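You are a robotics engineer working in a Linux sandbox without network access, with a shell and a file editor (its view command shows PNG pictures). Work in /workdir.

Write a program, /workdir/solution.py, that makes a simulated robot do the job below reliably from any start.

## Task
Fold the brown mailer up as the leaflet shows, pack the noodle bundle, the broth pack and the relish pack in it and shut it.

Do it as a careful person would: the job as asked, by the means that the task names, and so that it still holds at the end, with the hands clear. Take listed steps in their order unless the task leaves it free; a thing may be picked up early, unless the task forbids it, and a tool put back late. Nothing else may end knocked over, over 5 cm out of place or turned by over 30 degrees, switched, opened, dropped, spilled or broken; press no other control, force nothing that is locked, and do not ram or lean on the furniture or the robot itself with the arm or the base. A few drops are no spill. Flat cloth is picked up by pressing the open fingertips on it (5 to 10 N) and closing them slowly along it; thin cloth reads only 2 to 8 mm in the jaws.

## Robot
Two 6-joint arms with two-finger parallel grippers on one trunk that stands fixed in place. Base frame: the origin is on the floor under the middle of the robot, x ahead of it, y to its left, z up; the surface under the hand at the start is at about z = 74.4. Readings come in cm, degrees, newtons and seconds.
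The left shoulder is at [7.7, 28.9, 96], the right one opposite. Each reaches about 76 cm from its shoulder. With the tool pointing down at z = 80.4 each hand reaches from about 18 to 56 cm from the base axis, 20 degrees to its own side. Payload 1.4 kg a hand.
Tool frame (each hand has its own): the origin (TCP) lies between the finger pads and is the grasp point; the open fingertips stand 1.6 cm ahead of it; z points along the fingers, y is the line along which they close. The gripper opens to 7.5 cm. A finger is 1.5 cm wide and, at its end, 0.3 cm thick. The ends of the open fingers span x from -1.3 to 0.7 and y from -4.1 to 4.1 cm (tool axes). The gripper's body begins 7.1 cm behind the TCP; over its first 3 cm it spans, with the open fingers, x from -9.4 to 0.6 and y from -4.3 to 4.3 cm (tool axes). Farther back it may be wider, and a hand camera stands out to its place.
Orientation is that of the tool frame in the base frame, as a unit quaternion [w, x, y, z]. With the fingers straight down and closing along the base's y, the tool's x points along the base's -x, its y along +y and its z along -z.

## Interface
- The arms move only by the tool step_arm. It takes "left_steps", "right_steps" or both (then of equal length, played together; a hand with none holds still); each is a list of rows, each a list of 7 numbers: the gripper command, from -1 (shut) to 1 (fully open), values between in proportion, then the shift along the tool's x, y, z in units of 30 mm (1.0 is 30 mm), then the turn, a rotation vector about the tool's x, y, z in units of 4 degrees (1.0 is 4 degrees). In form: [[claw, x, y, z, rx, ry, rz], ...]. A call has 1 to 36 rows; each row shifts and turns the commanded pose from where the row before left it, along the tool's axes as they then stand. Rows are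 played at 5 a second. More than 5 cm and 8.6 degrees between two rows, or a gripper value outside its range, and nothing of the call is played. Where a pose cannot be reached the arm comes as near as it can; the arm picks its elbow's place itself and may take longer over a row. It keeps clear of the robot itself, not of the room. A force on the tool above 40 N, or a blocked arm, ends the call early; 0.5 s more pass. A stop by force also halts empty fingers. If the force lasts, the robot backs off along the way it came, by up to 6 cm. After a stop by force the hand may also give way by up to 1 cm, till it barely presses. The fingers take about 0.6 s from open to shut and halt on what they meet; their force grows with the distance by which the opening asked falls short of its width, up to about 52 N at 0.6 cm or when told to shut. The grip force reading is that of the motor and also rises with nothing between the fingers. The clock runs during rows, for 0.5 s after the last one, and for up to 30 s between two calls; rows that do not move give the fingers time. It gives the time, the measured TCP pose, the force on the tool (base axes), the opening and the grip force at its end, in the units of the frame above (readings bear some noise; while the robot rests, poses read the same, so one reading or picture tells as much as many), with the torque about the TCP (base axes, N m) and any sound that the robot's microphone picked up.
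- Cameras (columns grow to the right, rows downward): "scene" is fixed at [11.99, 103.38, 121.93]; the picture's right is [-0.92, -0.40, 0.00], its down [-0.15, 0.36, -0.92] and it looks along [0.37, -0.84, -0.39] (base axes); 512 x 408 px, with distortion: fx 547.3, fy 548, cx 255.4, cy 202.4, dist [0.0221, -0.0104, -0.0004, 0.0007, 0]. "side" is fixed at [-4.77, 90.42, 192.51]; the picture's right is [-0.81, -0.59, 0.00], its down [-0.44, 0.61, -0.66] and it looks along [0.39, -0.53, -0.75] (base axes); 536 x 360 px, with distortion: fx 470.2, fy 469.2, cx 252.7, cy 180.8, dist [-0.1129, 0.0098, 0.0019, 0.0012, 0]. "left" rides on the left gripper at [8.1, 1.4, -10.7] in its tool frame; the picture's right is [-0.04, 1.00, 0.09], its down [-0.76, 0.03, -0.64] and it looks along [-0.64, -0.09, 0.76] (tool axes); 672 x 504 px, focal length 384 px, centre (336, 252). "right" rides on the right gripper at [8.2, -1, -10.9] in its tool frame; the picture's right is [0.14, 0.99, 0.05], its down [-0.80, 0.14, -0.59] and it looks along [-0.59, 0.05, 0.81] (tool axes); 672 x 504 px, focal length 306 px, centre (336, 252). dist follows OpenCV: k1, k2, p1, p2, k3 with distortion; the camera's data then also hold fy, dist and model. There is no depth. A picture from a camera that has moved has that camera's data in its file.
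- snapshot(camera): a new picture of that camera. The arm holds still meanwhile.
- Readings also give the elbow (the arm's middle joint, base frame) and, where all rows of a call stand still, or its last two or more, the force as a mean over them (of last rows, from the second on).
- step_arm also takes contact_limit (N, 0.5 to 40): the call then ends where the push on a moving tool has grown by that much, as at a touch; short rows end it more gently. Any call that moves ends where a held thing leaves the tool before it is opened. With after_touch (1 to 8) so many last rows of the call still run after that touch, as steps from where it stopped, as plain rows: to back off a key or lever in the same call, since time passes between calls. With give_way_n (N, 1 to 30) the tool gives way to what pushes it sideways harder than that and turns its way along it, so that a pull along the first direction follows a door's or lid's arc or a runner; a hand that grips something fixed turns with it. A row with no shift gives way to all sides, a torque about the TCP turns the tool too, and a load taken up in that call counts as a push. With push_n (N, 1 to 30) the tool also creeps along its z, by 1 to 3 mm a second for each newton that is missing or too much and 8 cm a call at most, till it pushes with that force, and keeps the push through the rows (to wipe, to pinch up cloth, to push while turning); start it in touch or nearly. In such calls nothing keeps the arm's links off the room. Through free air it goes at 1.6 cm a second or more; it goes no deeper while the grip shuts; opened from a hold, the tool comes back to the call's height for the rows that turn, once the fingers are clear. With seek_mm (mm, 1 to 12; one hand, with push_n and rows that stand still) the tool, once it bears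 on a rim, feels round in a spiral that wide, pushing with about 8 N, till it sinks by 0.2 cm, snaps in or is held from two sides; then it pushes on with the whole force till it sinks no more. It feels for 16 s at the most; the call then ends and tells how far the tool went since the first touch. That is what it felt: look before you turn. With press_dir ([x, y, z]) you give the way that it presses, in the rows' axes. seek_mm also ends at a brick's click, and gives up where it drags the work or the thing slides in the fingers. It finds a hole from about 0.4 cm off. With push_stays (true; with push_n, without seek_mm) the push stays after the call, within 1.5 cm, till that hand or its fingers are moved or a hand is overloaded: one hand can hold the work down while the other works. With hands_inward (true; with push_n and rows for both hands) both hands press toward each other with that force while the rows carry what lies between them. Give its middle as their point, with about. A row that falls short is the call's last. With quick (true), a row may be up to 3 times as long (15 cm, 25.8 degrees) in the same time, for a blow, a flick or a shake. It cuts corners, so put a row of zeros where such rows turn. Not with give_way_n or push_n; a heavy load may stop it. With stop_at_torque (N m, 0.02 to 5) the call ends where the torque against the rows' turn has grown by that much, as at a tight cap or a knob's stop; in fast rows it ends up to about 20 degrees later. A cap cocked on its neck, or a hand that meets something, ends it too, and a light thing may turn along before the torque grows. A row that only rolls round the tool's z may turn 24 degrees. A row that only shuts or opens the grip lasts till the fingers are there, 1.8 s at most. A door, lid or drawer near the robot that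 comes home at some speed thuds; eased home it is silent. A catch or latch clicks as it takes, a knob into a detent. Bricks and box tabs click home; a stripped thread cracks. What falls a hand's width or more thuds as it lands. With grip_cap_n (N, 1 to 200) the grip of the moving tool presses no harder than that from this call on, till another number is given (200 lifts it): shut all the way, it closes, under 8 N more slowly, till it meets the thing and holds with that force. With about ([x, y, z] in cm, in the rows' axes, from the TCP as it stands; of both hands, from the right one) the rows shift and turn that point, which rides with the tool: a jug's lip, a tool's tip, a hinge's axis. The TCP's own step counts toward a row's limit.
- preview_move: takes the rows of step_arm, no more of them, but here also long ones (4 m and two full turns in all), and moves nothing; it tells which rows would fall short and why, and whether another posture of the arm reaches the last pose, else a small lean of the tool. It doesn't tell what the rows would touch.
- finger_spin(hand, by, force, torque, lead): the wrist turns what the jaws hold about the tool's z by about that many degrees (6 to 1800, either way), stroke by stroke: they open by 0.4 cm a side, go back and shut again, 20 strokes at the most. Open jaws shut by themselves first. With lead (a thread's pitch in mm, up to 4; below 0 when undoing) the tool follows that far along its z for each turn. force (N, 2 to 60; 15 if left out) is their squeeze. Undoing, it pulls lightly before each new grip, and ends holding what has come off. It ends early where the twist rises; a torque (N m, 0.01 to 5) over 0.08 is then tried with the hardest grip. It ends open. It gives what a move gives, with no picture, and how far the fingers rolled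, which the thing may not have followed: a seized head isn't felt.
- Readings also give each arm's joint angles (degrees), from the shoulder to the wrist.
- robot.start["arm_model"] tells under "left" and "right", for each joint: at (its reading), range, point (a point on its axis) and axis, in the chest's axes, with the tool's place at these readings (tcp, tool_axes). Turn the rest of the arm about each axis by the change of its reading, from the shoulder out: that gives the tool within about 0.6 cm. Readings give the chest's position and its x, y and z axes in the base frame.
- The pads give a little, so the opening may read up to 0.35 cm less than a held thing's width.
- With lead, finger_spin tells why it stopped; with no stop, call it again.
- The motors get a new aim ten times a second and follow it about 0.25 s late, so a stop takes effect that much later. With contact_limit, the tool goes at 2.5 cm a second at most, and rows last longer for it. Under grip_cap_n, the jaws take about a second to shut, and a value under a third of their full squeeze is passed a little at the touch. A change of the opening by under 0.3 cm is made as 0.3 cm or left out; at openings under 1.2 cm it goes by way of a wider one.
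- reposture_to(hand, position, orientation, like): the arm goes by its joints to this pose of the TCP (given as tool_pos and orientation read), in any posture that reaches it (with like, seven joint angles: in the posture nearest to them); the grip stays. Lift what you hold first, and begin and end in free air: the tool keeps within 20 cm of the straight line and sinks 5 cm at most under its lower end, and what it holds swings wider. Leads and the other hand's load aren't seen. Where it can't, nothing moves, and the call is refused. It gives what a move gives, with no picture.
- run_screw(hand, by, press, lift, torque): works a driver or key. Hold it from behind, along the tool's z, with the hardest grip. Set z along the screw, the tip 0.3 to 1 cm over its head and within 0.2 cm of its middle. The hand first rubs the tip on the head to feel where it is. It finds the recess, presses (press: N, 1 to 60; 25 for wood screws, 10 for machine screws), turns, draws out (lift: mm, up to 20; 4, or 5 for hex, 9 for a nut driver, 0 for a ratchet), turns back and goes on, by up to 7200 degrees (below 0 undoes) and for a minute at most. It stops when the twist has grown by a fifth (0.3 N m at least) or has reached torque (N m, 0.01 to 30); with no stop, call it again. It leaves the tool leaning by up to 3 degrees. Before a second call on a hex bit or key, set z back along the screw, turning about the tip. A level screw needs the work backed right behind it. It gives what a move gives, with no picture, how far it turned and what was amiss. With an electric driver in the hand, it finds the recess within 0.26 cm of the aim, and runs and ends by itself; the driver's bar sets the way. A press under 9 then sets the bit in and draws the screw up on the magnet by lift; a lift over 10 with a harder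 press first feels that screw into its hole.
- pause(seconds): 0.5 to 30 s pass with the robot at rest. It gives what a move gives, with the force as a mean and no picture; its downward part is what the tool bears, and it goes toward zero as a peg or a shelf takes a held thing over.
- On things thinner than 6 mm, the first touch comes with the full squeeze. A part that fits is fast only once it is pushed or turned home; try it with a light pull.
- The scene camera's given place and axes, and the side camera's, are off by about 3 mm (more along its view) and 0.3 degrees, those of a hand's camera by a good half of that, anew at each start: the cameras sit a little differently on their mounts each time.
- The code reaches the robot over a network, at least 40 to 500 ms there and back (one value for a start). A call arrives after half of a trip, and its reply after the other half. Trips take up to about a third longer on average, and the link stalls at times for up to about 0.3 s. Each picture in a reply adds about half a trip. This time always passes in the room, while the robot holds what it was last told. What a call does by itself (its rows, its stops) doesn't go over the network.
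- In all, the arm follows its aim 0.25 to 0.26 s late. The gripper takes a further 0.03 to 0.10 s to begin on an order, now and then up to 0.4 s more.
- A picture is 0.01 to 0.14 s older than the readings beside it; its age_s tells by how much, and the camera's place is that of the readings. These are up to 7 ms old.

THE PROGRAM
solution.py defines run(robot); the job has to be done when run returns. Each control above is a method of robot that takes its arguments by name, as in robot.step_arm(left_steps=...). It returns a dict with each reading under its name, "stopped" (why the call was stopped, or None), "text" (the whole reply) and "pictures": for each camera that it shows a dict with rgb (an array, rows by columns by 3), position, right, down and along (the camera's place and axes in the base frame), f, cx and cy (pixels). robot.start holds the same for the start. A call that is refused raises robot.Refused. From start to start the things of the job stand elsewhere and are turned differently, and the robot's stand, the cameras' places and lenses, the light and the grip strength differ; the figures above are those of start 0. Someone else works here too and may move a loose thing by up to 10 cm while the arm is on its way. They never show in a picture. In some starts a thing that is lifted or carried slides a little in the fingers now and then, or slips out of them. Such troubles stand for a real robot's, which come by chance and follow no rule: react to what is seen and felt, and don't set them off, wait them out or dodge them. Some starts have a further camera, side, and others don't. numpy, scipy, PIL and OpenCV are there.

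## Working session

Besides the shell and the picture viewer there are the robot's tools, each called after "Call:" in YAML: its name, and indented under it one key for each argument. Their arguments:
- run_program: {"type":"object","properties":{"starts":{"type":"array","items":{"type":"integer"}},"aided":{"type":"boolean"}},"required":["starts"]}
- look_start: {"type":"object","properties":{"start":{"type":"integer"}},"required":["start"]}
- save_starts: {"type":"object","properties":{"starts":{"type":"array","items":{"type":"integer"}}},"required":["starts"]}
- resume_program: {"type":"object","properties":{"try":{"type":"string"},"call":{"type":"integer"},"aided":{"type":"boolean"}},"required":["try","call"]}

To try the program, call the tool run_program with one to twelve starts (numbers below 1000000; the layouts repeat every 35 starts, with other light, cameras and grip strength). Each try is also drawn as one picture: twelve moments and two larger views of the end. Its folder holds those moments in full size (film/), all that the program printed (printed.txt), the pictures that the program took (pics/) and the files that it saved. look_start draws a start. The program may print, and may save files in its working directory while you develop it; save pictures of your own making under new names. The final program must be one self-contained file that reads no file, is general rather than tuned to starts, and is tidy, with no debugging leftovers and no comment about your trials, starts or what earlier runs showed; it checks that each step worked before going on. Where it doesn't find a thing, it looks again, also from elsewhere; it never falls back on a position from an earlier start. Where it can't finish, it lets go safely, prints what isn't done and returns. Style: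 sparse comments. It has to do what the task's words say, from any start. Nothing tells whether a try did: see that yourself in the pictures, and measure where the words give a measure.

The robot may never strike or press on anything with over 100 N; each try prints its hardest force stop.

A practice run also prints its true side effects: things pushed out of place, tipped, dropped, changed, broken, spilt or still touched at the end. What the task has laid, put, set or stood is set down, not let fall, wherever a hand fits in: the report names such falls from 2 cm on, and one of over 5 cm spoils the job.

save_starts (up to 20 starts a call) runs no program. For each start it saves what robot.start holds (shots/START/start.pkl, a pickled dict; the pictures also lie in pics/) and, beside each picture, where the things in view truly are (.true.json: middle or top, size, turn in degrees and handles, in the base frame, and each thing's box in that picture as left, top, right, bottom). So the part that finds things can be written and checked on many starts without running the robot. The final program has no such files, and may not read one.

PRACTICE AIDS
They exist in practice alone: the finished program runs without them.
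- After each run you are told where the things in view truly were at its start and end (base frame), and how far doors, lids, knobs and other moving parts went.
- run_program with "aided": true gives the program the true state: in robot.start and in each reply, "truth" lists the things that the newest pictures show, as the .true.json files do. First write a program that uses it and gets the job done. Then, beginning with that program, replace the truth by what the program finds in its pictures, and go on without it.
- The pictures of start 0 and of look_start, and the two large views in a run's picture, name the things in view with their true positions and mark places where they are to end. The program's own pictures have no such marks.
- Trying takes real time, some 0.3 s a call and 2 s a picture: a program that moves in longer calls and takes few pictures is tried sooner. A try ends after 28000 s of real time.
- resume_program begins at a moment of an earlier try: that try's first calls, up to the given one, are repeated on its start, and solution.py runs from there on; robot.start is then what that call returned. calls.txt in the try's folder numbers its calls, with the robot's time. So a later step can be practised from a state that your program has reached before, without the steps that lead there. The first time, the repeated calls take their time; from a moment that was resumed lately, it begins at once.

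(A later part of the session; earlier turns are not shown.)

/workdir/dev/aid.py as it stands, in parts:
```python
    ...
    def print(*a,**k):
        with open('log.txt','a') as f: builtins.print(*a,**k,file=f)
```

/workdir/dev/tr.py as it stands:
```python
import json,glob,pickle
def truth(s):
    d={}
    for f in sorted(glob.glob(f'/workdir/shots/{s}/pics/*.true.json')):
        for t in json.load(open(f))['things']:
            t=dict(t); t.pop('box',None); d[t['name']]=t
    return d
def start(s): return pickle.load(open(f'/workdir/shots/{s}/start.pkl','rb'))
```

```bash
cd /workdir/dev; ls -la; cat core.py
```

```text
total 1436
drwxr-xr-x 2 agent agent    4096 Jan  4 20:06 .
drwxr-xr-x 7 agent agent    4096 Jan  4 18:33 ..
-rw-r--r-- 1 agent agent     656 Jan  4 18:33 H.npy
-rw-r--r-- 1 agent agent    4474 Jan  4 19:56 aid.py
-rw-r--r-- 1 agent agent    2519 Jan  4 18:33 base0.py
-rw-r--r-- 1 agent agent     411 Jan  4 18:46 body.py
-rw-r--r-- 1 agent agent    2295 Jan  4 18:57 boxm.py
-rw-r--r-- 1 agent agent    1021 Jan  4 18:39 cal.pkl
-rw-r--r-- 1 agent agent     980 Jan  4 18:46 coll.py
-rw-r--r-- 1 agent agent    1920 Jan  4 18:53 coll2.py
-rw-r--r-- 1 agent agent   10098 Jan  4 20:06 core.py
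-rw-r--r-- 1 agent agent    1003 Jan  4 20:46 crease.py
-rwxr-xr-x 1 agent agent     148 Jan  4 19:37 dry.sh
-rw-r--r-- 1 agent agent    2332 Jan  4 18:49 e1.py
-rw-r--r-- 1 agent agent    1718 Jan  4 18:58 e2.py
-rw-r--r-- 1 agent agent    1830 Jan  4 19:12 e3.py
-rw-r--r-- 1 agent agent    2041 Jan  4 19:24 e4.py
-rw-r--r-- 1 agent agent    2071 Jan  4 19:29 e5.py
-rw-r--r-- 1 agent agent    2079 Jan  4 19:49 e6.py
-rw-r--r-- 1 agent agent    1290 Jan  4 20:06 e7.py
-rw-r--r-- 1 agent agent 1321812 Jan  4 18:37 err.pkl
-rw-r--r-- 1 agent agent     921 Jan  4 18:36 err1.py
-rw-r--r-- 1 agent agent    1628 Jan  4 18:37 err2.py
-rw-r--r-- 1 agent agent    4873 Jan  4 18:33 flat.py
-rwxr-xr-x 1 agent agent     113 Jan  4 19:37 last.sh
-rwxr-xr-x 1 agent agent      55 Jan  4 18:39 mk.sh
-rw-r--r-- 1 agent agent    1564 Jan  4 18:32 rect.py
-rw-r--r-- 1 agent agent   15410 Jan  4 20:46 sim.py
-rw-r--r-- 1 agent agent     313 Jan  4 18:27 tr.py
import cv2
import numpy as np
from scipy.optimize import least_squares
from scipy.spatial.transform import Rotation as Rot

UP = np.array([0.0, 0.0, 1.0])


class Failed(Exception):
    pass


# ---------------------------------------------------------------- geometry

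def unit(v):
    v = np.asarray(v, float)
    return v / np.linalg.norm(v)


def sin(deg):
    return np.sin(np.radians(deg))


def cos(deg):
    return np.cos(np.radians(deg))


def wrap(deg):
    return (deg + 180) % 360 - 180


def pose(p=(0, 0, 0), R=None):
    T = np.eye(4)
    T[:3, 3] = p
    if R is not None:
        T[:3, :3] = R
    return T


def turn(rotvec, about=(0, 0, 0)):
    R = cv2.Rodrigues(np.radians(np.asarray(rotvec, float)))[0]
    return pose(about - R @ about, R)


def rotvec(R):
    return Rot.from_matrix(R[:3, :3]).as_rotvec(degrees=True)


def inv(T):
    return pose(-T[:3, :3].T @ T[:3, 3], T[:3, :3].T)


def apply(T, points):
    return np.asarray(points, float) @ T[:3, :3].T + T[:3, 3]


def heading(T):
    return np.degrees(np.arctan2(T[1, 0], T[0, 0]))


def flat_pose(x, y, z, yaw):
    return pose((x, y, z)) @ turn(yaw * UP)


def tool(p, z, x):
    z = unit(z)
    x = unit(x - z * (z @ x))
    return pose(p, np.c_[x, np.cross(z, x), z])


def hand(p, facing, pitch=0, roll=0):
    """Fingers down with the camera towards `facing`; then their tips swing that way by pitch, to its left by roll."""
    return pose(p) @ turn(facing * UP) @ turn([roll, 0, 0]) @ turn([0, -pitch, 0]) @ turn([180, 0, 0])


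def blend(A, B, t):
    T = A @ turn(t * rotvec(inv(A) @ B))
    T[:3, 3] = (1 - t) * A[:3, 3] + t * B[:3, 3]
    return T


def gap(A, B):
    return np.linalg.norm(A[:3, 3] - B[:3, 3]), np.linalg.norm(rotvec(inv(A) @ B))


# ---------------------------------------------------------------- arms

TIP = pose((0, 0, 1.6))
LIMITS = np.array([[-148, 173], [-88, 118], [16, 175], [-88, 88], [2, 178], [-118, 118]], float)
UPPER_ARM, FOREARM, ELBOW_BEND, WRIST = 26.4, 25.22, 13.76, 7.4
STIFFNESS = np.array([7500, 7500, 7500, 1000, 1000, 1000], float)  # N cm per radian
WRIST_TO_TIP = np.array([4.39, 0.0, 18.23])


class Arm:
    """Kinematics of one arm. All poses are those of the point between the fingertips."""

    def __init__(self, name, side):
        self.name, self.side = name, side
        self.root = np.array([6.0, 30.0 * side, 96.0])
        self.set_errors(np.zeros(14))

    def set_errors(self, e):
        self.errors = e
        self.mount = pose(e[6:9]) @ turn([e[12], e[13], 0], self.root)
        self.tool_shift = pose(e[9:12])

    def forward(self, q):
        a = -self.side * q[0]
        out, across = np.array([cos(a), sin(a), 0]), np.array([-sin(a), cos(a), 0])
        u, f, d, x0 = (sin(t) * out + cos(t) * UP for t in
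                       (q[1], q[1] + q[2] - ELBOW_BEND, sum(q[1:4]), sum(q[1:4]) + 90))
        b, r = self.side * (q[4] - 90), -self.side * q[5]
        z, y0 = cos(b) * d + sin(b) * across, cos(b) * across - sin(b) * d
        R = np.array([cos(r) * x0 + sin(r) * y0, cos(r) * y0 - sin(r) * x0, z]).T
        return pose(self.root + 2 * out + UPPER_ARM * u + FOREARM * f + WRIST * d + R @ WRIST_TO_TIP, R)

    def inverse(self, T):
        x, z = T[:3, 0], T[:3, 2]
        w = apply(T, -WRIST_TO_TIP) - self.root
        a = np.arctan2(w[1], w[0])
        out, across = np.array([np.cos(a), np.sin(a), 0]), np.array([-np.sin(a), np.cos(a), 0])
        pitch = np.arctan2(z @ out, z[2]) % (2 * np.pi)
        u, v = w @ out - WRIST * np.sin(pitch) - 2, w[2] - WRIST * np.cos(pitch)
        c = (u * u + v * v - UPPER_ARM ** 2 - FOREARM ** 2) / (2 * UPPER_ARM * FOREARM)
        bend = np.arccos(max(c, -1)) if c < 1 else 1 - c
        q2 = np.arctan2(u, v) - np.arctan2(FOREARM * np.sin(bend), UPPER_ARM + FOREARM * np.cos(bend))
        q3 = bend + np.radians(ELBOW_BEND)
        q5 = np.pi / 2 + self.side * np.arcsin(np.clip(z @ across, -1, 1))
        x0 = np.cos(pitch) * out - np.sin(pitch) * UP
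        q6 = self.side * np.arctan2(x0 @ T[:3, 1], x0 @ x)
        return np.degrees([-self.side * a, q2, q3, pitch - q2 - q3, q5, q6])

    def true_pose(self, q):
        return self.mount @ self.forward(q + self.errors[:6]) @ self.tool_shift

    def joints_for(self, T):
        return self.inverse(inv(self.mount) @ T @ inv(self.tool_shift)) - self.errors[:6]

    def margin(self, T):
        q = self.joints_for(T)
        return min((q - LIMITS[:, 0]).min(), (LIMITS[:, 1] - q).min())

    def jacobian(self, q, at=(0, 0, 0)):
        tip = apply(self.forward(q), at)
        return np.array([apply(self.forward(q + 0.1 * e), at) - tip for e in np.eye(6)]).T / np.radians(0.1)

    def loaded(self, T, force, at=(0, 0, 0)):
        """The pose to command so that, at T, the soft joints push with this force at this point of the tool."""
        q = self.joints_for(T)
        return self.true_pose(q + np.degrees(self.jacobian(q + self.errors[:6], at).T @ force / STIFFNESS))

    def push(self, lead=None):
        """The force with which the tip pushes when the command leads the joints by this much."""
        lead = self.q_aim - self.q if lead is None else lead
        weight = np.sqrt(STIFFNESS)
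        return np.linalg.lstsq(self.jacobian(self.q).T / weight[:, None], np.radians(lead) * weight, rcond=None)[0]

    def read(self, reply):
        w, x, y, z = reply[self.name + "_orientation"]
        self.reading = pose(reply[self.name + "_tool_pos"], Rot.from_quat([x, y, z, w]).as_matrix()) @ TIP
        self.q = self.inverse(self.reading)
        self.force = np.array(reply[self.name + "_ft_force"], float)
        self.width = reply[self.name + "_grip_width"]

    @property
    def now(self):
        return self.true_pose(self.q)

    @property
    def aim(self):
        return self.true_pose(self.q_aim)


class Motion:
    def __init__(self, robot):
        self.robot = robot
        self.left, self.right = self.arms = Arm("left", 1), Arm("right", -1)
        self.heard = ""
        self.take(robot.start)
        for arm in self.arms:
            arm.q_aim, arm.opening = arm.q, arm.width

    def take(self, reply):
        self.reply = reply
        for arm in self.arms:
            arm.read(reply)

    def play(self, tracks, **options):
        """Plays, for each arm, a list of (joint angles, opening)."""
        n = max(map(len, tracks.values()))
        for first in range(0, n, 36):
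            steps = {}
            for arm, track in tracks.items():
                rows = steps[arm.name + "_steps"] = []
                for i in range(first, min(n, first + 36)):
                    q, arm.opening = track[min(i, len(track) - 1)]
                    D = TIP @ inv(arm.forward(arm.q_aim)) @ arm.forward(q) @ inv(TIP)
                    rows.append([float(v) for v in (arm.opening / 3.75 - 1, *D[:3, 3] / 3, *rotvec(D) / 4)])
                    arm.q_aim = q
            self.take(self.robot.step_arm(**steps, **options))

    def resync(self, arm):
        """Sets the commanded pose anew; the hand has to be in free air."""
        T = arm.reading @ inv(TIP)
        x, y, z, w = Rot.from_matrix(T[:3, :3]).as_quat()
        arm.q_aim = arm.q
        self.take(self.robot.reposture_to(hand=arm.name, position=T[:3, 3].tolist(), orientation=[w, x, y, z]))

    def line(self, arm, poses, speed=2.0, opening=None):
        opening = arm.opening if opening is None else opening
        track, A = [], arm.aim
        for B in poses:
            d, a = gap(A, B)
            n = int(max(d / speed, a / min(7, 4 * speed)) - 1e-6) + 1
            for i in range(1, n + 1):
                T = blend(A, B, i / n)
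                if arm.margin(T) < 0:
                    raise Failed(f"the {arm.name} hand cannot reach {T[:3, 3].round(1)} {arm.joints_for(T).round()}")
                track.append((arm.joints_for(T), opening))
            A = B
        return track

    def sweep(self, arm, T, opening=None):
        opening = arm.opening if opening is None else opening
        if arm.margin(T) < 0:
            raise Failed(f"the {arm.name} hand cannot reach {T[:3, 3].round(1)} {arm.joints_for(T).round()}")
        q0, q1 = arm.q_aim, arm.joints_for(T)
        probes = [arm.forward(q) for q in np.linspace(q0, q1, 9)]
        n = int(8 * max(max(d / 3.5, a / 7.5) for d, a in map(gap, probes, probes[1:]))) + 1
        return [(q, opening) for q in np.linspace(q0, q1, n + 1)[1:]]

    def move(self, arm, *poses, speed=2.0, opening=None):
        self.play({arm: self.line(arm, poses, speed, opening)})

    def swing(self, arm, T, opening=None):
        self.play({arm: self.sweep(arm, T, opening)})

    def grip(self, arm, opening, force=200):
        self.play({arm: [(arm.q_aim, opening)] * 3}, grip_cap_n=force)

    def follow(self, arm, path, first, last, most=10, stride=1.5, force=0.0):
        """Leads the tip along path(first..last) against a load, pushing as hard as that takes. Tells how far it got."""
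        ts = np.linspace(first, last + 0.2 * (last - first), 121)
        points = np.array([path(t)[:3, 3] for t in ts])
        way = np.r_[0, np.linalg.norm(np.diff(points, axis=0), axis=1).cumsum()]
        ahead = np.gradient(points, way, axis=0)
        i, stalls = 0, 0
        while way[100] - way[i] > 0.15 and stalls < 2:
            j = min(100, np.searchsorted(way, way[i] + stride))
            self.move(arm, arm.loaded(path(ts[j]), force * ahead[j]), speed=1)
            before, i = i, min(119, np.linalg.norm(points - arm.now[:3, 3], axis=1).argmin())
            give = ((ahead[j] @ arm.jacobian(arm.q)) ** 2 / STIFFNESS).sum()
            stalls += force >= most and i <= before + 1
            force = np.clip(force + 0.8 * (way[j] - way[i]) / give, 0, most)
        return ts[i]

    def settle(self, arm, T, tolerance=0.12, tries=3):
        """Shifts the command till the tip rests at T in spite of the joints' friction."""
        for _ in range(tries):
            miss = (T - arm.now)[:3, 3]
            if np.abs(miss).max() < tolerance:
                break
            self.move(arm, pose(0.8 * miss.clip(-1, 1)) @ arm.aim)
```

```bash
cd /workdir/dev; cat aid.py; cat boxm.py; cat e6.py; cat e7.py; cat mk.sh dry.sh last.sh
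```

```text
import pickle, sys, os
sys.path.insert(0,'/workdir/dev')
np.set_printoptions(precision=2,suppress=True,linewidth=200)
SHORT={'front wall':'F','back wall':'B','left front ear':'LFe','right front ear':'RFe','left back ear':'LBe','right back ear':'RBe','left outer wall':'Lo','left wall top':'Lt','left inner wall':'Li','right outer wall':'Ro','right wall top':'Rt','right inner wall':'Ri','lid':'lid','tuck flap':'tuck','left lid wing':'Lw','right lid wing':'Rw'}
def tdict(r): return {t['name']:t for t in r.get('truth',[])}
def tangles(r):
    d=tdict(r); return {v:d['brown mailer '+k]['now'] for k,v in SHORT.items() if 'brown mailer '+k in d}
def tbox(r):
    d=tdict(r); m=d['brown mailer']; yaw=m['yaw']; c=np.array(m['centre'],float)
    A=[0j];B=[complex(*c[:2])]
    for k,v in {'left outer wall':-10.33,'right outer wall':10.33,'front wall':-5.9j,'back wall':5.93j}.items():
        if 'brown mailer '+k in d: A.append(v);B.append(complex(*d['brown mailer '+k]['pivot'][:2]))
    A=np.array(A);B=np.array(B)
    if len(A)>3:
        yaw+=np.clip(wrap(np.degrees(np.angle(((B-B.mean())*np.conj(A-A.mean())).sum()))-yaw),-.5,.5)
    if not m['tilt']: c[2]=(c[2]+sum(m['foot_top_z']))/3
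    return flat_pose(c[0],c[1],c[2]-.15,yaw)
KNOWN=('clock','left_','right_','chest','left joints allow','right joints allow')
def note(m,tag,*arms,B=None):
    r=m.reply; s=f"{tag} t{r['clock']:.0f}"
    if 'truth' in r and 'brown mailer' in tdict(r):
        b=tdict(r)['brown mailer']; s+=f" box{b['centre']}{b['yaw']:.0f}/{b['tilt']} ".replace(', ',',')+' '.join(f'{k}{v:.{int(abs(v)<3)}f}' for k,v in tangles(r).items() if abs(v)>=.25)
        if B is None: B=tbox(r)
    for a in arms:
        s+=f" |{a.name[0]} {(inv(B)@a.now)[:3,3]} d{B[:3,:3].T@(a.aim-a.now)[:3,3]} F{(B[:3,:3].T@a.force).round(1)}"+(f" w{a.width:.2f}/{r[a.name+'_grasp_force']:.0f}" if a.width-a.opening>.1 else '')
    extra=[l for l in r['text'].split('\n') if not l.startswith(KNOWN)]
    print(' '.join(s.split()),*sorted(m.__dict__.pop('touched',[])))
    if 'touch' in r: m.robot.shot(tag)
_take=Motion.take
def take(self,r):
    _take(self,r); self.touched=self.__dict__.get('touched',set())|set(r.get('touch',[]))
    extra=[l for l in r['text'].split('\n') if not l.startswith(KNOWN)]
    self.touched|={'!'+e.replace('ARMS CLOSE ','').split(' at ')[0].replace(' ','_') for e in extra if e[:4] in ('ARMS','PLAT')}; extra=[e for e in extra if e[:4] not in ('ARMS','PLAT')]
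    if extra or r['stopped']: print('  !!',r['clock'],r['stopped'],extra)
    if any('row' in e for e in extra) and not os.environ.get('GO_ON'): raise SystemExit
    if 'sim' not in sys.modules and hasattr(self.left,'q_aim'):
        with open('state.pkl','ab') as f: pickle.dump((skey(r),{a.name:dict(q_aim=a.q_aim,opening=a.opening,errors=a.errors) for a in self.arms},{k:v for k,v in r.items() if k!='pictures'},getattr(self,'kept',None)),f)
Motion.take=take
def skey(r): return tuple(r['left_tool_pos'])+tuple(r['right_tool_pos'])+(r['clock'],)
def states(path):
    with open(path,'rb') as f:
        while f.peek(1): yield pickle.load(f)
def resume(robot,name):
    m=Motion(robot); k=np.array(skey(robot.start)); s=min(states(f'/workdir/runs/{name}/state.pkl'),key=lambda s:np.abs(k-s[0]).sum()); print('resumed',np.abs(k-s[0]).sum())
    for a in m.arms: a.__dict__.update(s[1][a.name]); a.set_errors(a.errors)
    m.kept=s[3]
    return m
def begin(robot,s=0):
    m=Motion(robot); C=pickle.load(open('/workdir/dev/cal.pkl','rb'))
    for a in m.arms: a.set_errors(C[s,a.name])
    m.play({a:m.sweep(a,hand([32,30*a.side,90],180),0) for a in m.arms})
    return m
def easy(a,p):
    d=p-a.root; r=np.hypot(*d[:2]); return hand(p,np.degrees(np.arctan2(d[1],d[0]))+180,-np.clip((r-25)*1.2,0,45))
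def twist(m,B2):
    B=tbox(m.reply); M=blend(B,B2,.5); P={a:apply(inv(M),apply(M,[0,1,0])+[0,11*a.side,0]) for a in m.arms}
    g=lambda a,B,z: easy(a,apply(B,P[a]+[0,0,z]))
    m.play({a:m.sweep(a,g(a,B,4),0) for a in m.arms})
    m.play({a:m.line(a,[g(a,B,.3),a.loaded(g(a,B,.3),-5*UP)],1) for a in m.arms})
    m.play({a:[(a.joints_for(a.loaded(g(a,blend(B,B2,t),.3),-5*UP)),0) for t in np.linspace(0,1,20)] for a in m.arms})
    m.play({a:m.line(a,[g(a,B2,4)],1) for a in m.arms}); note(m,'turned')
    m.play({a:m.sweep(a,hand([32,30*a.side,90],180),0) for a in m.arms})
if 'sim' not in sys.modules:
    import builtins
    def print(*a,**k):
        with open('log.txt','a') as f: builtins.print(*a,**k,file=f)


# ---------------------------------------------------------------- the mailer
# Its frame lies on the counter under the middle of the base: x to the right, y towards the lid.

CARD = 0.3
HALF_X, HALF_Y, HEIGHT = 10.33, 5.9, 6.3
EAR_X, WING_X, LID_Y, TUCK_Y = 10.0, 9.22, 12.23, 23.75
TOP_X, INNER_X, EDGE_X = 16.63, 17.31, 23.45


def mirrored(half):
    return half + [(-x, y) for x, y in half[::-1]]


def cut_panels():
    """name: (parent, point on the crease, axis of the crease, outline on the flat blank)"""
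    panels = {
        "base": (None, None, None, mirrored([(HALF_X, -HALF_Y), (HALF_X, HALF_Y)])),
        "front": ("base", (0, -HALF_Y), (-1, 0), mirrored([(EAR_X, -12.2), (EAR_X, -HALF_Y)])),
        "back": ("base", (0, HALF_Y), (1, 0), mirrored([(EAR_X, HALF_Y), (EAR_X, LID_Y)])),
        "lid": ("back", (0, LID_Y), (1, 0), mirrored([(WING_X, LID_Y), (WING_X, TUCK_Y)])),
        "tuck": ("lid", (0, TUCK_Y), (1, 0), mirrored([(8.77, TUCK_Y), (8.75, 27.6), (8.1, 28.8), (6.95, 29.4)])),
    }
    ear = [(EAR_X, 6.2), (15.2, 6.2), (15.5, 6.5), (15.5, 10.42), (13.0, 11.83), (EAR_X, 12.02)]
    wing = [(WING_X, 12.6), (10.13, 12.67), (11.44, 13.3), (12.98, 14.8), (14.6, 17.28), (14.6, 21.15), (WING_X, 23.08)]
    sides = {
        "front ear": ("front", EAR_X, [(x, -y) for x, y in ear[::-1]]),
        "back ear": ("back", EAR_X, ear),
        "wing": ("lid", WING_X, wing),
        "outer": ("base", HALF_X, [(HALF_X, -6.06), (TOP_X, -6.06), (TOP_X, 6.06), (HALF_X, 6.06)]),
        "top": ("outer", TOP_X, [(TOP_X, -5.67), (INNER_X, -5.64), (INNER_X, 5.64), (TOP_X, 5.67)]),
        "inner": ("top", INNER_X, [(INNER_X, -5.64), (EDGE_X, -5.35), (EDGE_X, 5.35), (INNER_X, 5.64)]),
    }
    for side, s in (("left ", -1), ("right ", 1)):
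        for name, (parent, x, outline) in sides.items():
            parent = side + parent if parent in sides else parent
            panels[side + name] = (parent, (s * x, 0), (0, -s), [(s * u, v) for u, v in outline[::s]])
    return panels


PANELS = cut_panels()


def panel_frames(B, folds):
    frames = {"base": B}
    for name, (parent, point, axis, _) in PANELS.items():
        if parent:
            frames[name] = frames[parent] @ turn(folds.get(name, 0) * np.r_[axis, 0], np.r_[point, CARD / 2])
    return frames
def run(robot):
    m=begin(robot,7); L,R=m.arms; B=tbox(robot.start); W=lambda *f: B[:3,:3]@f; zt=B[2,3]
    f=lambda y,z,r: B@hand([-4,y,z],180,0,-r)@pose([0,3.75,0])
    r=2.3
    m.swing(L,f(-12.45,4,r),7.5)
    for k in range(4):
        B=tbox(m.reply); m.move(L,f(-12.45,.6,r),opening=7.5); m.settle(L,f(-12.45,.6,r),.08,4); print(rotvec(inv(f(0,0,r))@L.now))
        T=f(-12.45,-.6,r); m.move(L,f(-12.45,-.2,r)); note(m,'touch',L); m.move(L,L.loaded(T,W(0,3,-28),(0,2.4,0)),speed=.8); note(m,'down',L); print(rotvec(inv(T)@L.now))
        m.grip(L,0,13); note(m,'squeeze',L)
        if L.width>6.5: break
        r+=1 if L.width>4 else -1; m.move(L,L.now,pose(UP)@L.now); m.grip(L,7.5)
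    A=apply(inv(B)@L.now,(0,L.width/2,0)); A[2]=.3; print(A)
    def go(a,w,N=26): m.move(L,L.loaded(B@hand(A-N/45*UP,180,0,a)@pose([0,-w/2,0]),W(0,4*(N>20),-N),(0,w/2,0)),speed=.8)
    for a in (2,8,15,30): go(a,L.width); note(m,f'rot{a}',L)
    if tangles(m.reply)['F']<15: return
    def to(w,a,N=8):
        ws=np.linspace(L.width,w,int(abs(w-L.width)/.5)+2)[1:]
        m.play({L:[(L.joints_for(L.loaded(B@hand(A,180,0,a)@pose([0,-w/2,0]),W(0,0,-N),(0,w/2,0))),w) for w in ws]},grip_cap_n=200)
    def again():
        nonlocal B
        go(a,L.width,10); m.grip(L,7.5); m.move(L,pose(UP)@L.now); B=tbox(m.reply); A[1]=-5.2
        T=B@hand(A+.6*UP,180,0,0)@pose([0,-3.75,0]); m.move(L,pose(W(0,-.5,2))@T,T); m.settle(L,T); note(m,'rel',L); go(0,7.5,14)
    for k in range(2):
        again()
        for w in np.arange(6.8,2,-.7):
            to(w,0,14)
            if w<.8+6.3*cos(tangles(m.reply)['F'])+.7: break
        m.grip(L,0,8); go(0,L.width); note(m,'shut',L)
        for a in (15,30): go(a,L.width); note(m,f'rot{a}',L)
    again(); A[1]=-5.7
    to(2.5,0); note(m,'2.5',L); to(0,0); note(m,'0',L); to(5,0); note(m,'rel',L)
    for a in (15,30,45):
        go(a,5,8); to(0,a); note(m,f'over{a}',L); to(5,a); note(m,'rel',L)
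    m.take(robot.pause(seconds=20)); note(m,'20s')
    to(0,a); note(m,f'over{a}',L); m.take(robot.pause(seconds=20)); to(5,a); note(m,'rel',L)
def run(robot):
    if 'sim' in sys.modules: m=begin(robot,7); L,R=m.arms
    else:
        m=Motion(robot); L,R=m.arms; C=pickle.load(open('/workdir/dev/cal.pkl','rb'))
        for a in m.arms: a.set_errors(C[7,a.name])
        d=L.reading[:3,:3].T@[0,0,1]/3
        m.take(robot.step_arm(left_steps=[[1,*d,0,0,0]]*7)); note(m,'free',L)
        for a in m.arms: m.resync(a)
        note(m,'sync',L,R); m.swing(L,hand([30,25,92],150),0)
    B=tbox(m.reply); W=lambda *f: B[:3,:3]@f
    hold=lambda z: B@hand([1.5,3.8,z],10,-40)
    m.swing(R,hold(9),2); m.move(R,hold(.4),speed=1); m.move(R,R.loaded(hold(0),W(0,-2,-20)),speed=1); note(m,'hold',R)
    f=lambda y,z,a: B@hand([-5,y,z],180,-25,-np.clip(a-80,10,30))
    def arc(a,r=4.6): return f(-5.9-r*cos(a)-.45*sin(a),.15+r*sin(a)-.45*cos(a),a)
    m.swing(L,f(-14,7,0),0); m.move(L,f(-13.5,1,0),arc(15))
    for a,t in ((60,0),(60,10),(90,0),(90,10),(110,0),(130,0),(130,10),(150,0),(165,0),(176,0)):
        a0=tangles(m.reply)['F']-10
        m.follow(L,arc,a0,a); note(m,f'to{a}',L); print('   push',B[:3,:3].T@L.push())
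        if t: m.take(robot.pause(seconds=t)); note(m,'held',L)
        m.move(L,*[arc(t) for t in np.linspace(a,a0,5)],speed=1); note(m,f'back'); B=tbox(m.reply)
    m.take(robot.pause(seconds=30)); note(m,'30s')
#!/bin/bash
cd /workdir/dev; cat "$@" > ../solution.py
#!/bin/bash
s=$1; shift
python3 -c "from sim import *; go(at($s),sel=slice(0,None,${EV:-3}))" | cut -c1-${WD:-170} | sed -E 's/,7[345]\.[0-9]\]/]/'
#!/bin/bash
d=$(ls -d /workdir/runs/*start${1:-*} | tail -1); echo $d; sed -E 's/,7[345]\.[0-9]\]/]/' $d/log.txt
```

View /workdir/start0/pics/000_scene.png

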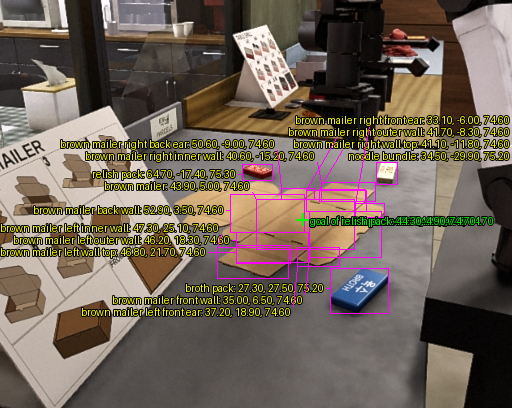

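View /workdir/start0/pics/000_side.png

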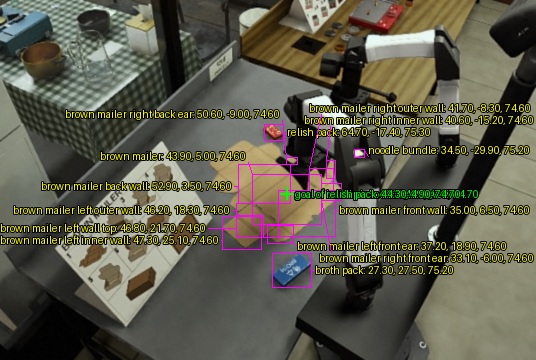

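```bash
cd /workdir; ls; ls runs; cat dev/flat.py; cat dev/base0.py; python3 -c "
import json
d=json.load(open('shots/0/pics/000_side.true.json'))
for t in d['things']: print(t)
" | cut -c1-330
```

```text
dev
pics
runs
shots
solution.py
start0
003_start0
004_start0
005_start0
006_start0
007_start0
008_start0
008_start4
008_start7
009_start4
010_start4
011_start4
012_start0
013_start0
014_start0
015_start0
016_start0
017_start0
018_start7
019_start7
020_start7
021_start7
022_start7
from base0 import *
from tr import *
from scipy.ndimage import map_coordinates
from scipy.optimize import least_squares
HALF=np.array([(1.05,-12.15),(10.1,-12.15),(10.15,-11.95),(13.3,-11.75),(15.6,-10.3),(15.6,-6.5),(15.3,-6.1),(15.3,-5.9),(16.65,-5.9),(16.7,-5.6),(23.5,-5.2),(23.5,-4.2),(23.5,4.2),(23.5,5.2),(16.7,5.6),(16.65,5.9),(15.3,5.9),(15.3,6.1),(15.6,6.5),(15.6,10.3),(13.3,11.75),(10.15,11.95),(10.2,12.5),(11.5,13.2),(13,14.9),(14.6,17.3),(14.6,21.1),(9.3,23),(9.2,23.7),(8.8,23.8),(8.7,27.6),(8.1,28.9),(6.7,29.5)])
def samples(H,step=.5):
    P=[];N=[];I=[]
    for s in (1,-1):
        Q=np.vstack([H,[0,H[-1,1]]])
        for i,(a,b) in enumerate(zip(Q[:-1],Q[1:])):
            L=np.linalg.norm(b-a)
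            if L<.9: continue
            for t in np.linspace(.3/L,1-.3/L,max(2,int(L/step))):
                p=a+t*(b-a)
                if p[0]>23.3 and 1.6<abs(p[1])<4.4: continue
                P.append([s*p[0],p[1],.15]);N.append([s*(b-a)[1]/L,-(b-a)[0]/L,0]);I.append((i,t))
    return np.array(P),np.array(N),np.array(I)
def cam(c): 
    R=np.c_[c['right'],c['down'],c['along']]; u,_,v=np.linalg.svd(R); return np.array(c['position'],float),u@v
def proj(c,p,R,P):
    X=(P-p)@R; return X[:,:2]/np.maximum(X[:,2:],1e-3)*c['f']+[c['cx']-.5,c['cy']-.5]
def fit(c,p,R,H=HALF,ranges=(45,30,20,12,8,5,3,3)):
    im=cv2.GaussianBlur(c['rgb'].astype('f4'),(0,0),.8)
    P0,N,I=samples(H)
    for k,rg in enumerate(ranges):
        P=P0.copy()
        U=proj(c,p,R,P); T=proj(c,p,R,P+.05*np.cross([0,0,1],N))-U; T/=np.linalg.norm(T,axis=1,keepdims=True)+1e-9
        n=np.c_[T[:,1],-T[:,0]]; n*=np.sign(((proj(c,p,R,P+.05*N)-U)*n).sum(1))[:,None]
        t=np.arange(-rg-5,rg+5.01,.5); G=U[:,None]+t[None,:,None]*n[:,None]
        S=cv2.remap(im,G[...,0].astype('f4'),G[...,1].astype('f4'),cv2.INTER_LINEAR,borderValue=0)
        br=np.log((S[...,0]+8)/(S[...,2]+8)); d=S[...,0]-S[...,2]; lum=S.mean(2)
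        g=(d[:,9:-11]-d[:,11:-9]); ok=(br[:,:-20]-br[:,20:]>.2)&(lum[:,20:]>.3*lum[:,:-20])&(lum[:,20:]>35)
        sc=g*ok*(1-.5*np.abs(t[10:-10])/rg); j=sc.argmax(1); a=np.arange(len(j)); good=(sc[a,j]>3)&(j>0)&(j<g.shape[1]-1)&(((P-p)@R)[:,2]>3)
        j=np.clip(j,1,g.shape[1]-2); den=g[a,j-1]-2*g[a,j]+g[a,j+1]
        off=t[10:-10][j]+.5*np.clip(.5*(g[a,j-1]-g[a,j+1])/np.minimum(den,-1e-3),-1,1); E=U+off[:,None]*n
        if good.sum()<30: return None
        def res(x): return np.r_[((proj(c,p+x[:3],Rot.from_rotvec(x[3:]).as_matrix()@R,P[good])-E[good])*n[good]).sum(1),x[:3]*(rg if k<3 else .1)]
        o=least_squares(res,np.zeros(6),loss='cauchy',f_scale=rg/6); x=o.x
        p=p+x[:3];R=Rot.from_rotvec(x[3:]).as_matrix()@R
    ray=np.c_[(E-[c['cx']-.5,c['cy']-.5])/c['f'],np.ones(len(E))]@R.T; W=p+ray*((.15-p[2])/ray[:,2:])
    return dict(p=p,R=R,rms=np.median(np.abs(o.fun)),n=good.sum(),W=W[good],I=I[good],N=N[good],d=((W-P)*N).sum(1)[good],J=o.jac,E=E[good])
def boxpose(d):
    m=d['brown mailer']; a=np.radians(m['yaw']); c=np.array(m['centre'],float)
    Z={'left inner wall':(-20.41,0),'right inner wall':(20.41,0),'left wall top':(-16.99,0),'right wall top':(16.99,0),'left outer wall':(-13.5,0),'right outer wall':(13.5,0),'front wall':(0,-9.03),'back wall':(0,9.07),'left front ear':(-12.62,-8.92),'right front ear':(12.62,-8.92),'left back ear':(-12.62,8.92),'right back ear':(12.62,8.92)}
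    A=[0j];B=[complex(*c[:2])]
    for k,v in Z.items():
        if 'brown mailer '+k in d: A.append(complex(*v));B.append(complex(*d['brown mailer '+k]['centre'][:2]))
    A=np.array(A);B=np.array(B)
    if len(A)>2:
        a=np.angle(((B-B.mean())*np.conj(A-A.mean())).sum()); z=B.mean()-A.mean()*np.exp(1j*a); c[:2]=z.real,z.imag
    c[2]=(c[2]+sum(m['foot_top_z']))/3
    return c,Rot.from_rotvec([0,0,a]).as_matrix()
if __name__=='__main__':
    F=[]
    for s in range(35):
        st=start(s); b,B=boxpose(truth(s))
        for h in SIGN:
            c=st['pictures'][h]; p,R=cam(c); o=fit(c,B.T@(p-b),B.T@R)
            if o and o['n']>120:
                dR=B@o['R']@R.T; t=pose(st,h)[0]
                if s<12: print(s,h,o['n'],round(o['rms'],2),'dtcp',b+B@o['p']+dR@(t-p)-t,'drot',np.degrees(Rot.from_matrix(dR).as_rotvec()))
                if o['rms']<.8: F.append((c,o))
    H=HALF.copy()
    for it in range(6):
        I=np.vstack([o['I'] for c,o in F]); d=np.hstack([o['d'] for c,o in F]); N=np.vstack([o['N']*np.c_[np.sign(o['W'][:,0]),np.ones((o['n'],2))] for c,o in F])[:,:2]
        i=I[:,0].astype(int); t=I[:,1:]
        def res(x):
            D=x.reshape(-1,2); D=np.vstack([D,[0,D[-1,1]]]); return np.r_[((D[i]*(1-t)+D[i+1]*t)*N).sum(1)-d,x*.5]
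        H=H+least_squares(res,np.zeros(H.size),loss='soft_l1',f_scale=.05).x.reshape(-1,2)
        F=[(c,fit(c,o['p'],o['R'],H,(4,4,4,3,3))) for c,o in F]; print(len(F),np.mean([o['rms'] for c,o in F]))
    print(H.round(2).tolist()); np.save('H.npy',H)
import numpy as np, cv2, pickle
from scipy.spatial.transform import Rotation as Rot
np.set_printoptions(precision=2,suppress=True,linewidth=200)
def pose(r,h):
    q=r[h+'_orientation']; return np.array(r[h+'_tool_pos'],float),Rot.from_quat([q[1],q[2],q[3],q[0]]).as_matrix()
def unit(v): v=np.array(v,float); return v/np.linalg.norm(v)
def frame(z,x):
    z=unit(z); x=np.array(x,float); x=unit(x-z*(x@z)); return np.c_[x,np.cross(z,x),z]
def rows(p0,R0,p1,R1,g,n=None):
    rv=Rot.from_matrix(R0.T@R1).as_rotvec()
    if n is None: n=int(max(1,np.ceil(np.linalg.norm(p1-p0)/3),np.ceil(np.degrees(np.linalg.norm(rv))/7)))
    out=[];R=R0
    for i in range(n):
        out.append([g,*(R.T@(p1-p0)/n/3),*(np.degrees(rv)/n/4)]); R=R@Rot.from_rotvec(rv/n).as_matrix()
    return [[float(v) for v in r] for r in out]
SIGN={'left':1,'right':-1}
LIM=np.array([[-148,173],[-88,118],[2,175],[-88,88],[2,178],[-118,118]],float)
def ik(h,p,R):
    s=SIGN[h]; x,z=R[:,0],R[:,2]
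    w=np.asarray(p)-16.63*z-4.39*x-[6,30*s,96]
    a=np.arctan2(w[1],w[0]); r=np.array([np.cos(a),np.sin(a),0]); n=np.array([-r[1],r[0],0])
    pit=np.arctan2(z@r,z[2])%(2*np.pi)
    d=np.sin(pit)*r+[0,0,np.cos(pit)]
    j=w-7.4*d; u,v=j@r-2.0,j[2]
    L=np.hypot(u,v); c=(L*L-26.4**2-25.22**2)/(2*26.4*25.22)
    if abs(c)>1: return None
    e=np.arccos(c); q2=np.arctan2(u,v)-np.arctan2(25.22*np.sin(e),26.4+25.22*c)
    q3=e+np.radians(13.76); q4=pit-q2-q3
    q5=np.pi/2+s*np.arcsin(np.clip(z@n,-1,1))
    x0=np.cross(n,d); q6=-s*np.arctan2(np.cross(x0,x)@z,x0@x)
    return np.degrees([-s*a,q2,q3,q4,q5,q6])
def fk(h,q):
    s=SIGN[h]; q=np.radians(q); a=-s*q[0]
    r=np.array([np.cos(a),np.sin(a),0]); n=np.array([-r[1],r[0],0]); up=np.array([0,0,1.])
    dv=lambda t: np.sin(t)*r+np.cos(t)*up
    d=dv(q[1]+q[2]+q[3])
    w=np.array([6,30*s,96])+2*r+26.4*dv(q[1])+25.22*dv(q[1]+q[2]-np.radians(13.76))+7.4*d
    b=s*(q[4]-np.pi/2); z=np.cos(b)*d+np.sin(b)*n
    x0=np.cross(n,d); t=-s*q[5]; x=np.cos(t)*x0+np.sin(t)*np.cross(z,x0)
    return w+16.63*z+4.39*x,np.c_[x,np.cross(z,x),z]
def margin(h,p,R):
    q=ik(h,p,R)
    return -99 if q is None else min((q-LIM[:,0]).min(),(LIM[:,1]-q).min())
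def jrows(h,a,b,g):
    qa,qb=ik(h,*a),ik(h,*b)
    n=1
    while True:
        P=[a]+[fk(h,qa+(qb-qa)*i/n) for i in range(1,n)]+[b]
        if all(np.linalg.norm(P[i][0]-P[i+1][0])<4 and Rot.from_matrix(P[i][1].T@P[i+1][1]).magnitude()<np.radians(8) for i in range(n)): break
        n+=1
    return [rows(*P[i],*P[i+1],g,1)[0] for i in range(n)]
{'name': 'brown mailer', 'centre': [43.9, 5.0, 74.6], 'size': [20.6, 11.8, 0.3], 'yaw': -100.0, 'tilt': 0, 'foot_top_z': [74.4, 74.7], 'box': [252, 174, 321, 224]}
{'name': 'noodle bundle', 'centre': [34.5, -29.9, 75.2], 'size': [12.3, 4.0, 1.5], 'yaw': 96.0, 'tilt': 0, 'foot_top_z': [74.4, 75.9], 'box': [354, 149, 364, 157]}
{'name': 'brown mailer inside', 'top': [44.3, 4.9, 74.7], 'size': [16.2, 9.1], 'yaw': -100.0}
{'name': 'broth pack', 'centre': [27.3, 27.5, 75.2], 'size': [11.2, 4.9, 1.5], 'yaw': 77.0, 'tilt': 0, 'foot_top_z': [74.4, 75.9], 'box': [272, 253, 311, 287]}
{'name': 'relish pack', 'centre': [64.7, -17.4, 75.3], 'size': [7.0, 4.2, 1.7], 'yaw': 162.0, 'tilt': 0, 'foot_top_z': [74.4, 76.1], 'box': [264, 124, 283, 140]}
{'name': 'brown mailer front wall', 'centre': [35.0, 6.5, 74.6], 'moves': 'turns', 'axis': [0.17, 0.99, 0.0], 'pivot': [38.1, 5.9, 74.6], 'now': 0.0, 'shut_open': [90.0, 0.0], 'box': [278, 190, 335, 236]}
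{'name': 'brown mailer right inner wall', 'centre': [40.6, -15.2, 74.6], 'handles': [[40.2, -17.5, 74.6]], 'moves': 'turns', 'axis': [-0.99, 0.17, 0.0], 'pivot': [41.1, -12.1, 74.6], 'now': 0.0, 'shut_open': [90.0, 0.0], 'box': [326, 160, 335, 178]}
{'name': 'brown mailer left front ear', 'centre': [37.2, 18.9, 74.6], 'handles': [[38.0, 20.9, 74.6]], 'moves': 'turns', 'axis': [0.99, -0.17, 0.0], 'pivot': [36.6, 16.3, 74.6], 'now': -0.0, 'shut_open': [90.0, 0.0], 'box': [267, 225, 293, 243]}
{'name': 'brown mailer right wall top', 'centre': [41.1, -11.8, 74.6], 'moves': 'turns', 'axis': [-0.99, 0.17, 0.0], 'pivot': [41.2, -11.4, 74.6], 'now': 0.0, 'shut_open': [90.0, 0.0]}
{'name': 'brown mailer right outer wall', 'centre': [41.7, -8.3, 74.6], 'moves': 'turns', 'axis': [-0.99, 0.17, 0.0], 'pivot': [42.2, -5.2, 74.6], 'now': -0.0, 'shut_open': [90.0, 0.0], 'box': [309, 168, 333, 190]}
{'name': 'brown mailer right front ear', 'centre': [33.1, -6.0, 74.6], 'handles': [[33.1, -8.1, 74.6]], 'moves': 'turns', 'axis': [-0.99, 0.17, 0.0], 'pivot': [33.3, -3.4, 74.6], 'now': -0.0, 'shut_open': [90.0, 0.0], 'box': [321, 183, 341, 200]}
{'name': 'brown mailer left outer wall', 'centre': [46.2, 18.3, 74.6], 'moves': 'turns', 'axis': [0.99, -0.17, 0.0], 'pivot': [45.6, 15.2, 74.6], 'now': -0.0, 'shut_open': [90.0, 0.0], 'box': [236, 203, 278, 237]}
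{'name': 'brown mailer left wall top', 'centre': [46.8, 21.7, 74.6], 'moves': 'turns', 'axis': [0.99, -0.17, 0.0], 'pivot': [46.7, 21.4, 74.6], 'now': 0.0, 'shut_open': [90.0, 0.0], 'box': [236, 215, 263, 237]}
{'name': 'brown mailer right back ear', 'centre': [50.6, -9.0, 74.6], 'handles': [[49.9, -10.9, 74.6]], 'moves': 'turns', 'axis': [-0.99, 0.17, 0.0], 'pivot': [51.3, -6.4, 74.6], 'now': 0.0, 'shut_open': [90.0, 0.0], 'box': [286, 157, 297, 164]}
{'name': 'brown mailer left inner wall', 'centre': [47.3, 25.1, 74.6], 'handles': [[47.7, 27.4, 74.6]], 'moves': 'turns', 'axis': [0.99, -0.17, 0.0], 'pivot': [46.8, 22.0, 74.6], 'now': 0.0, 'shut_open': [90.0, 0.0], 'box': [222, 216, 261, 249]}
{'name': 'brown mailer back wall', 'centre': [52.9, 3.5, 74.6], 'moves': 'turns', 'axis': [-0.17, -0.99, 0.0], 'pivot': [49.8, 4.0, 74.6], 'now': -0.0, 'shut_open': [90.0, 0.0], 'box': [238, 164, 290, 203]}
```

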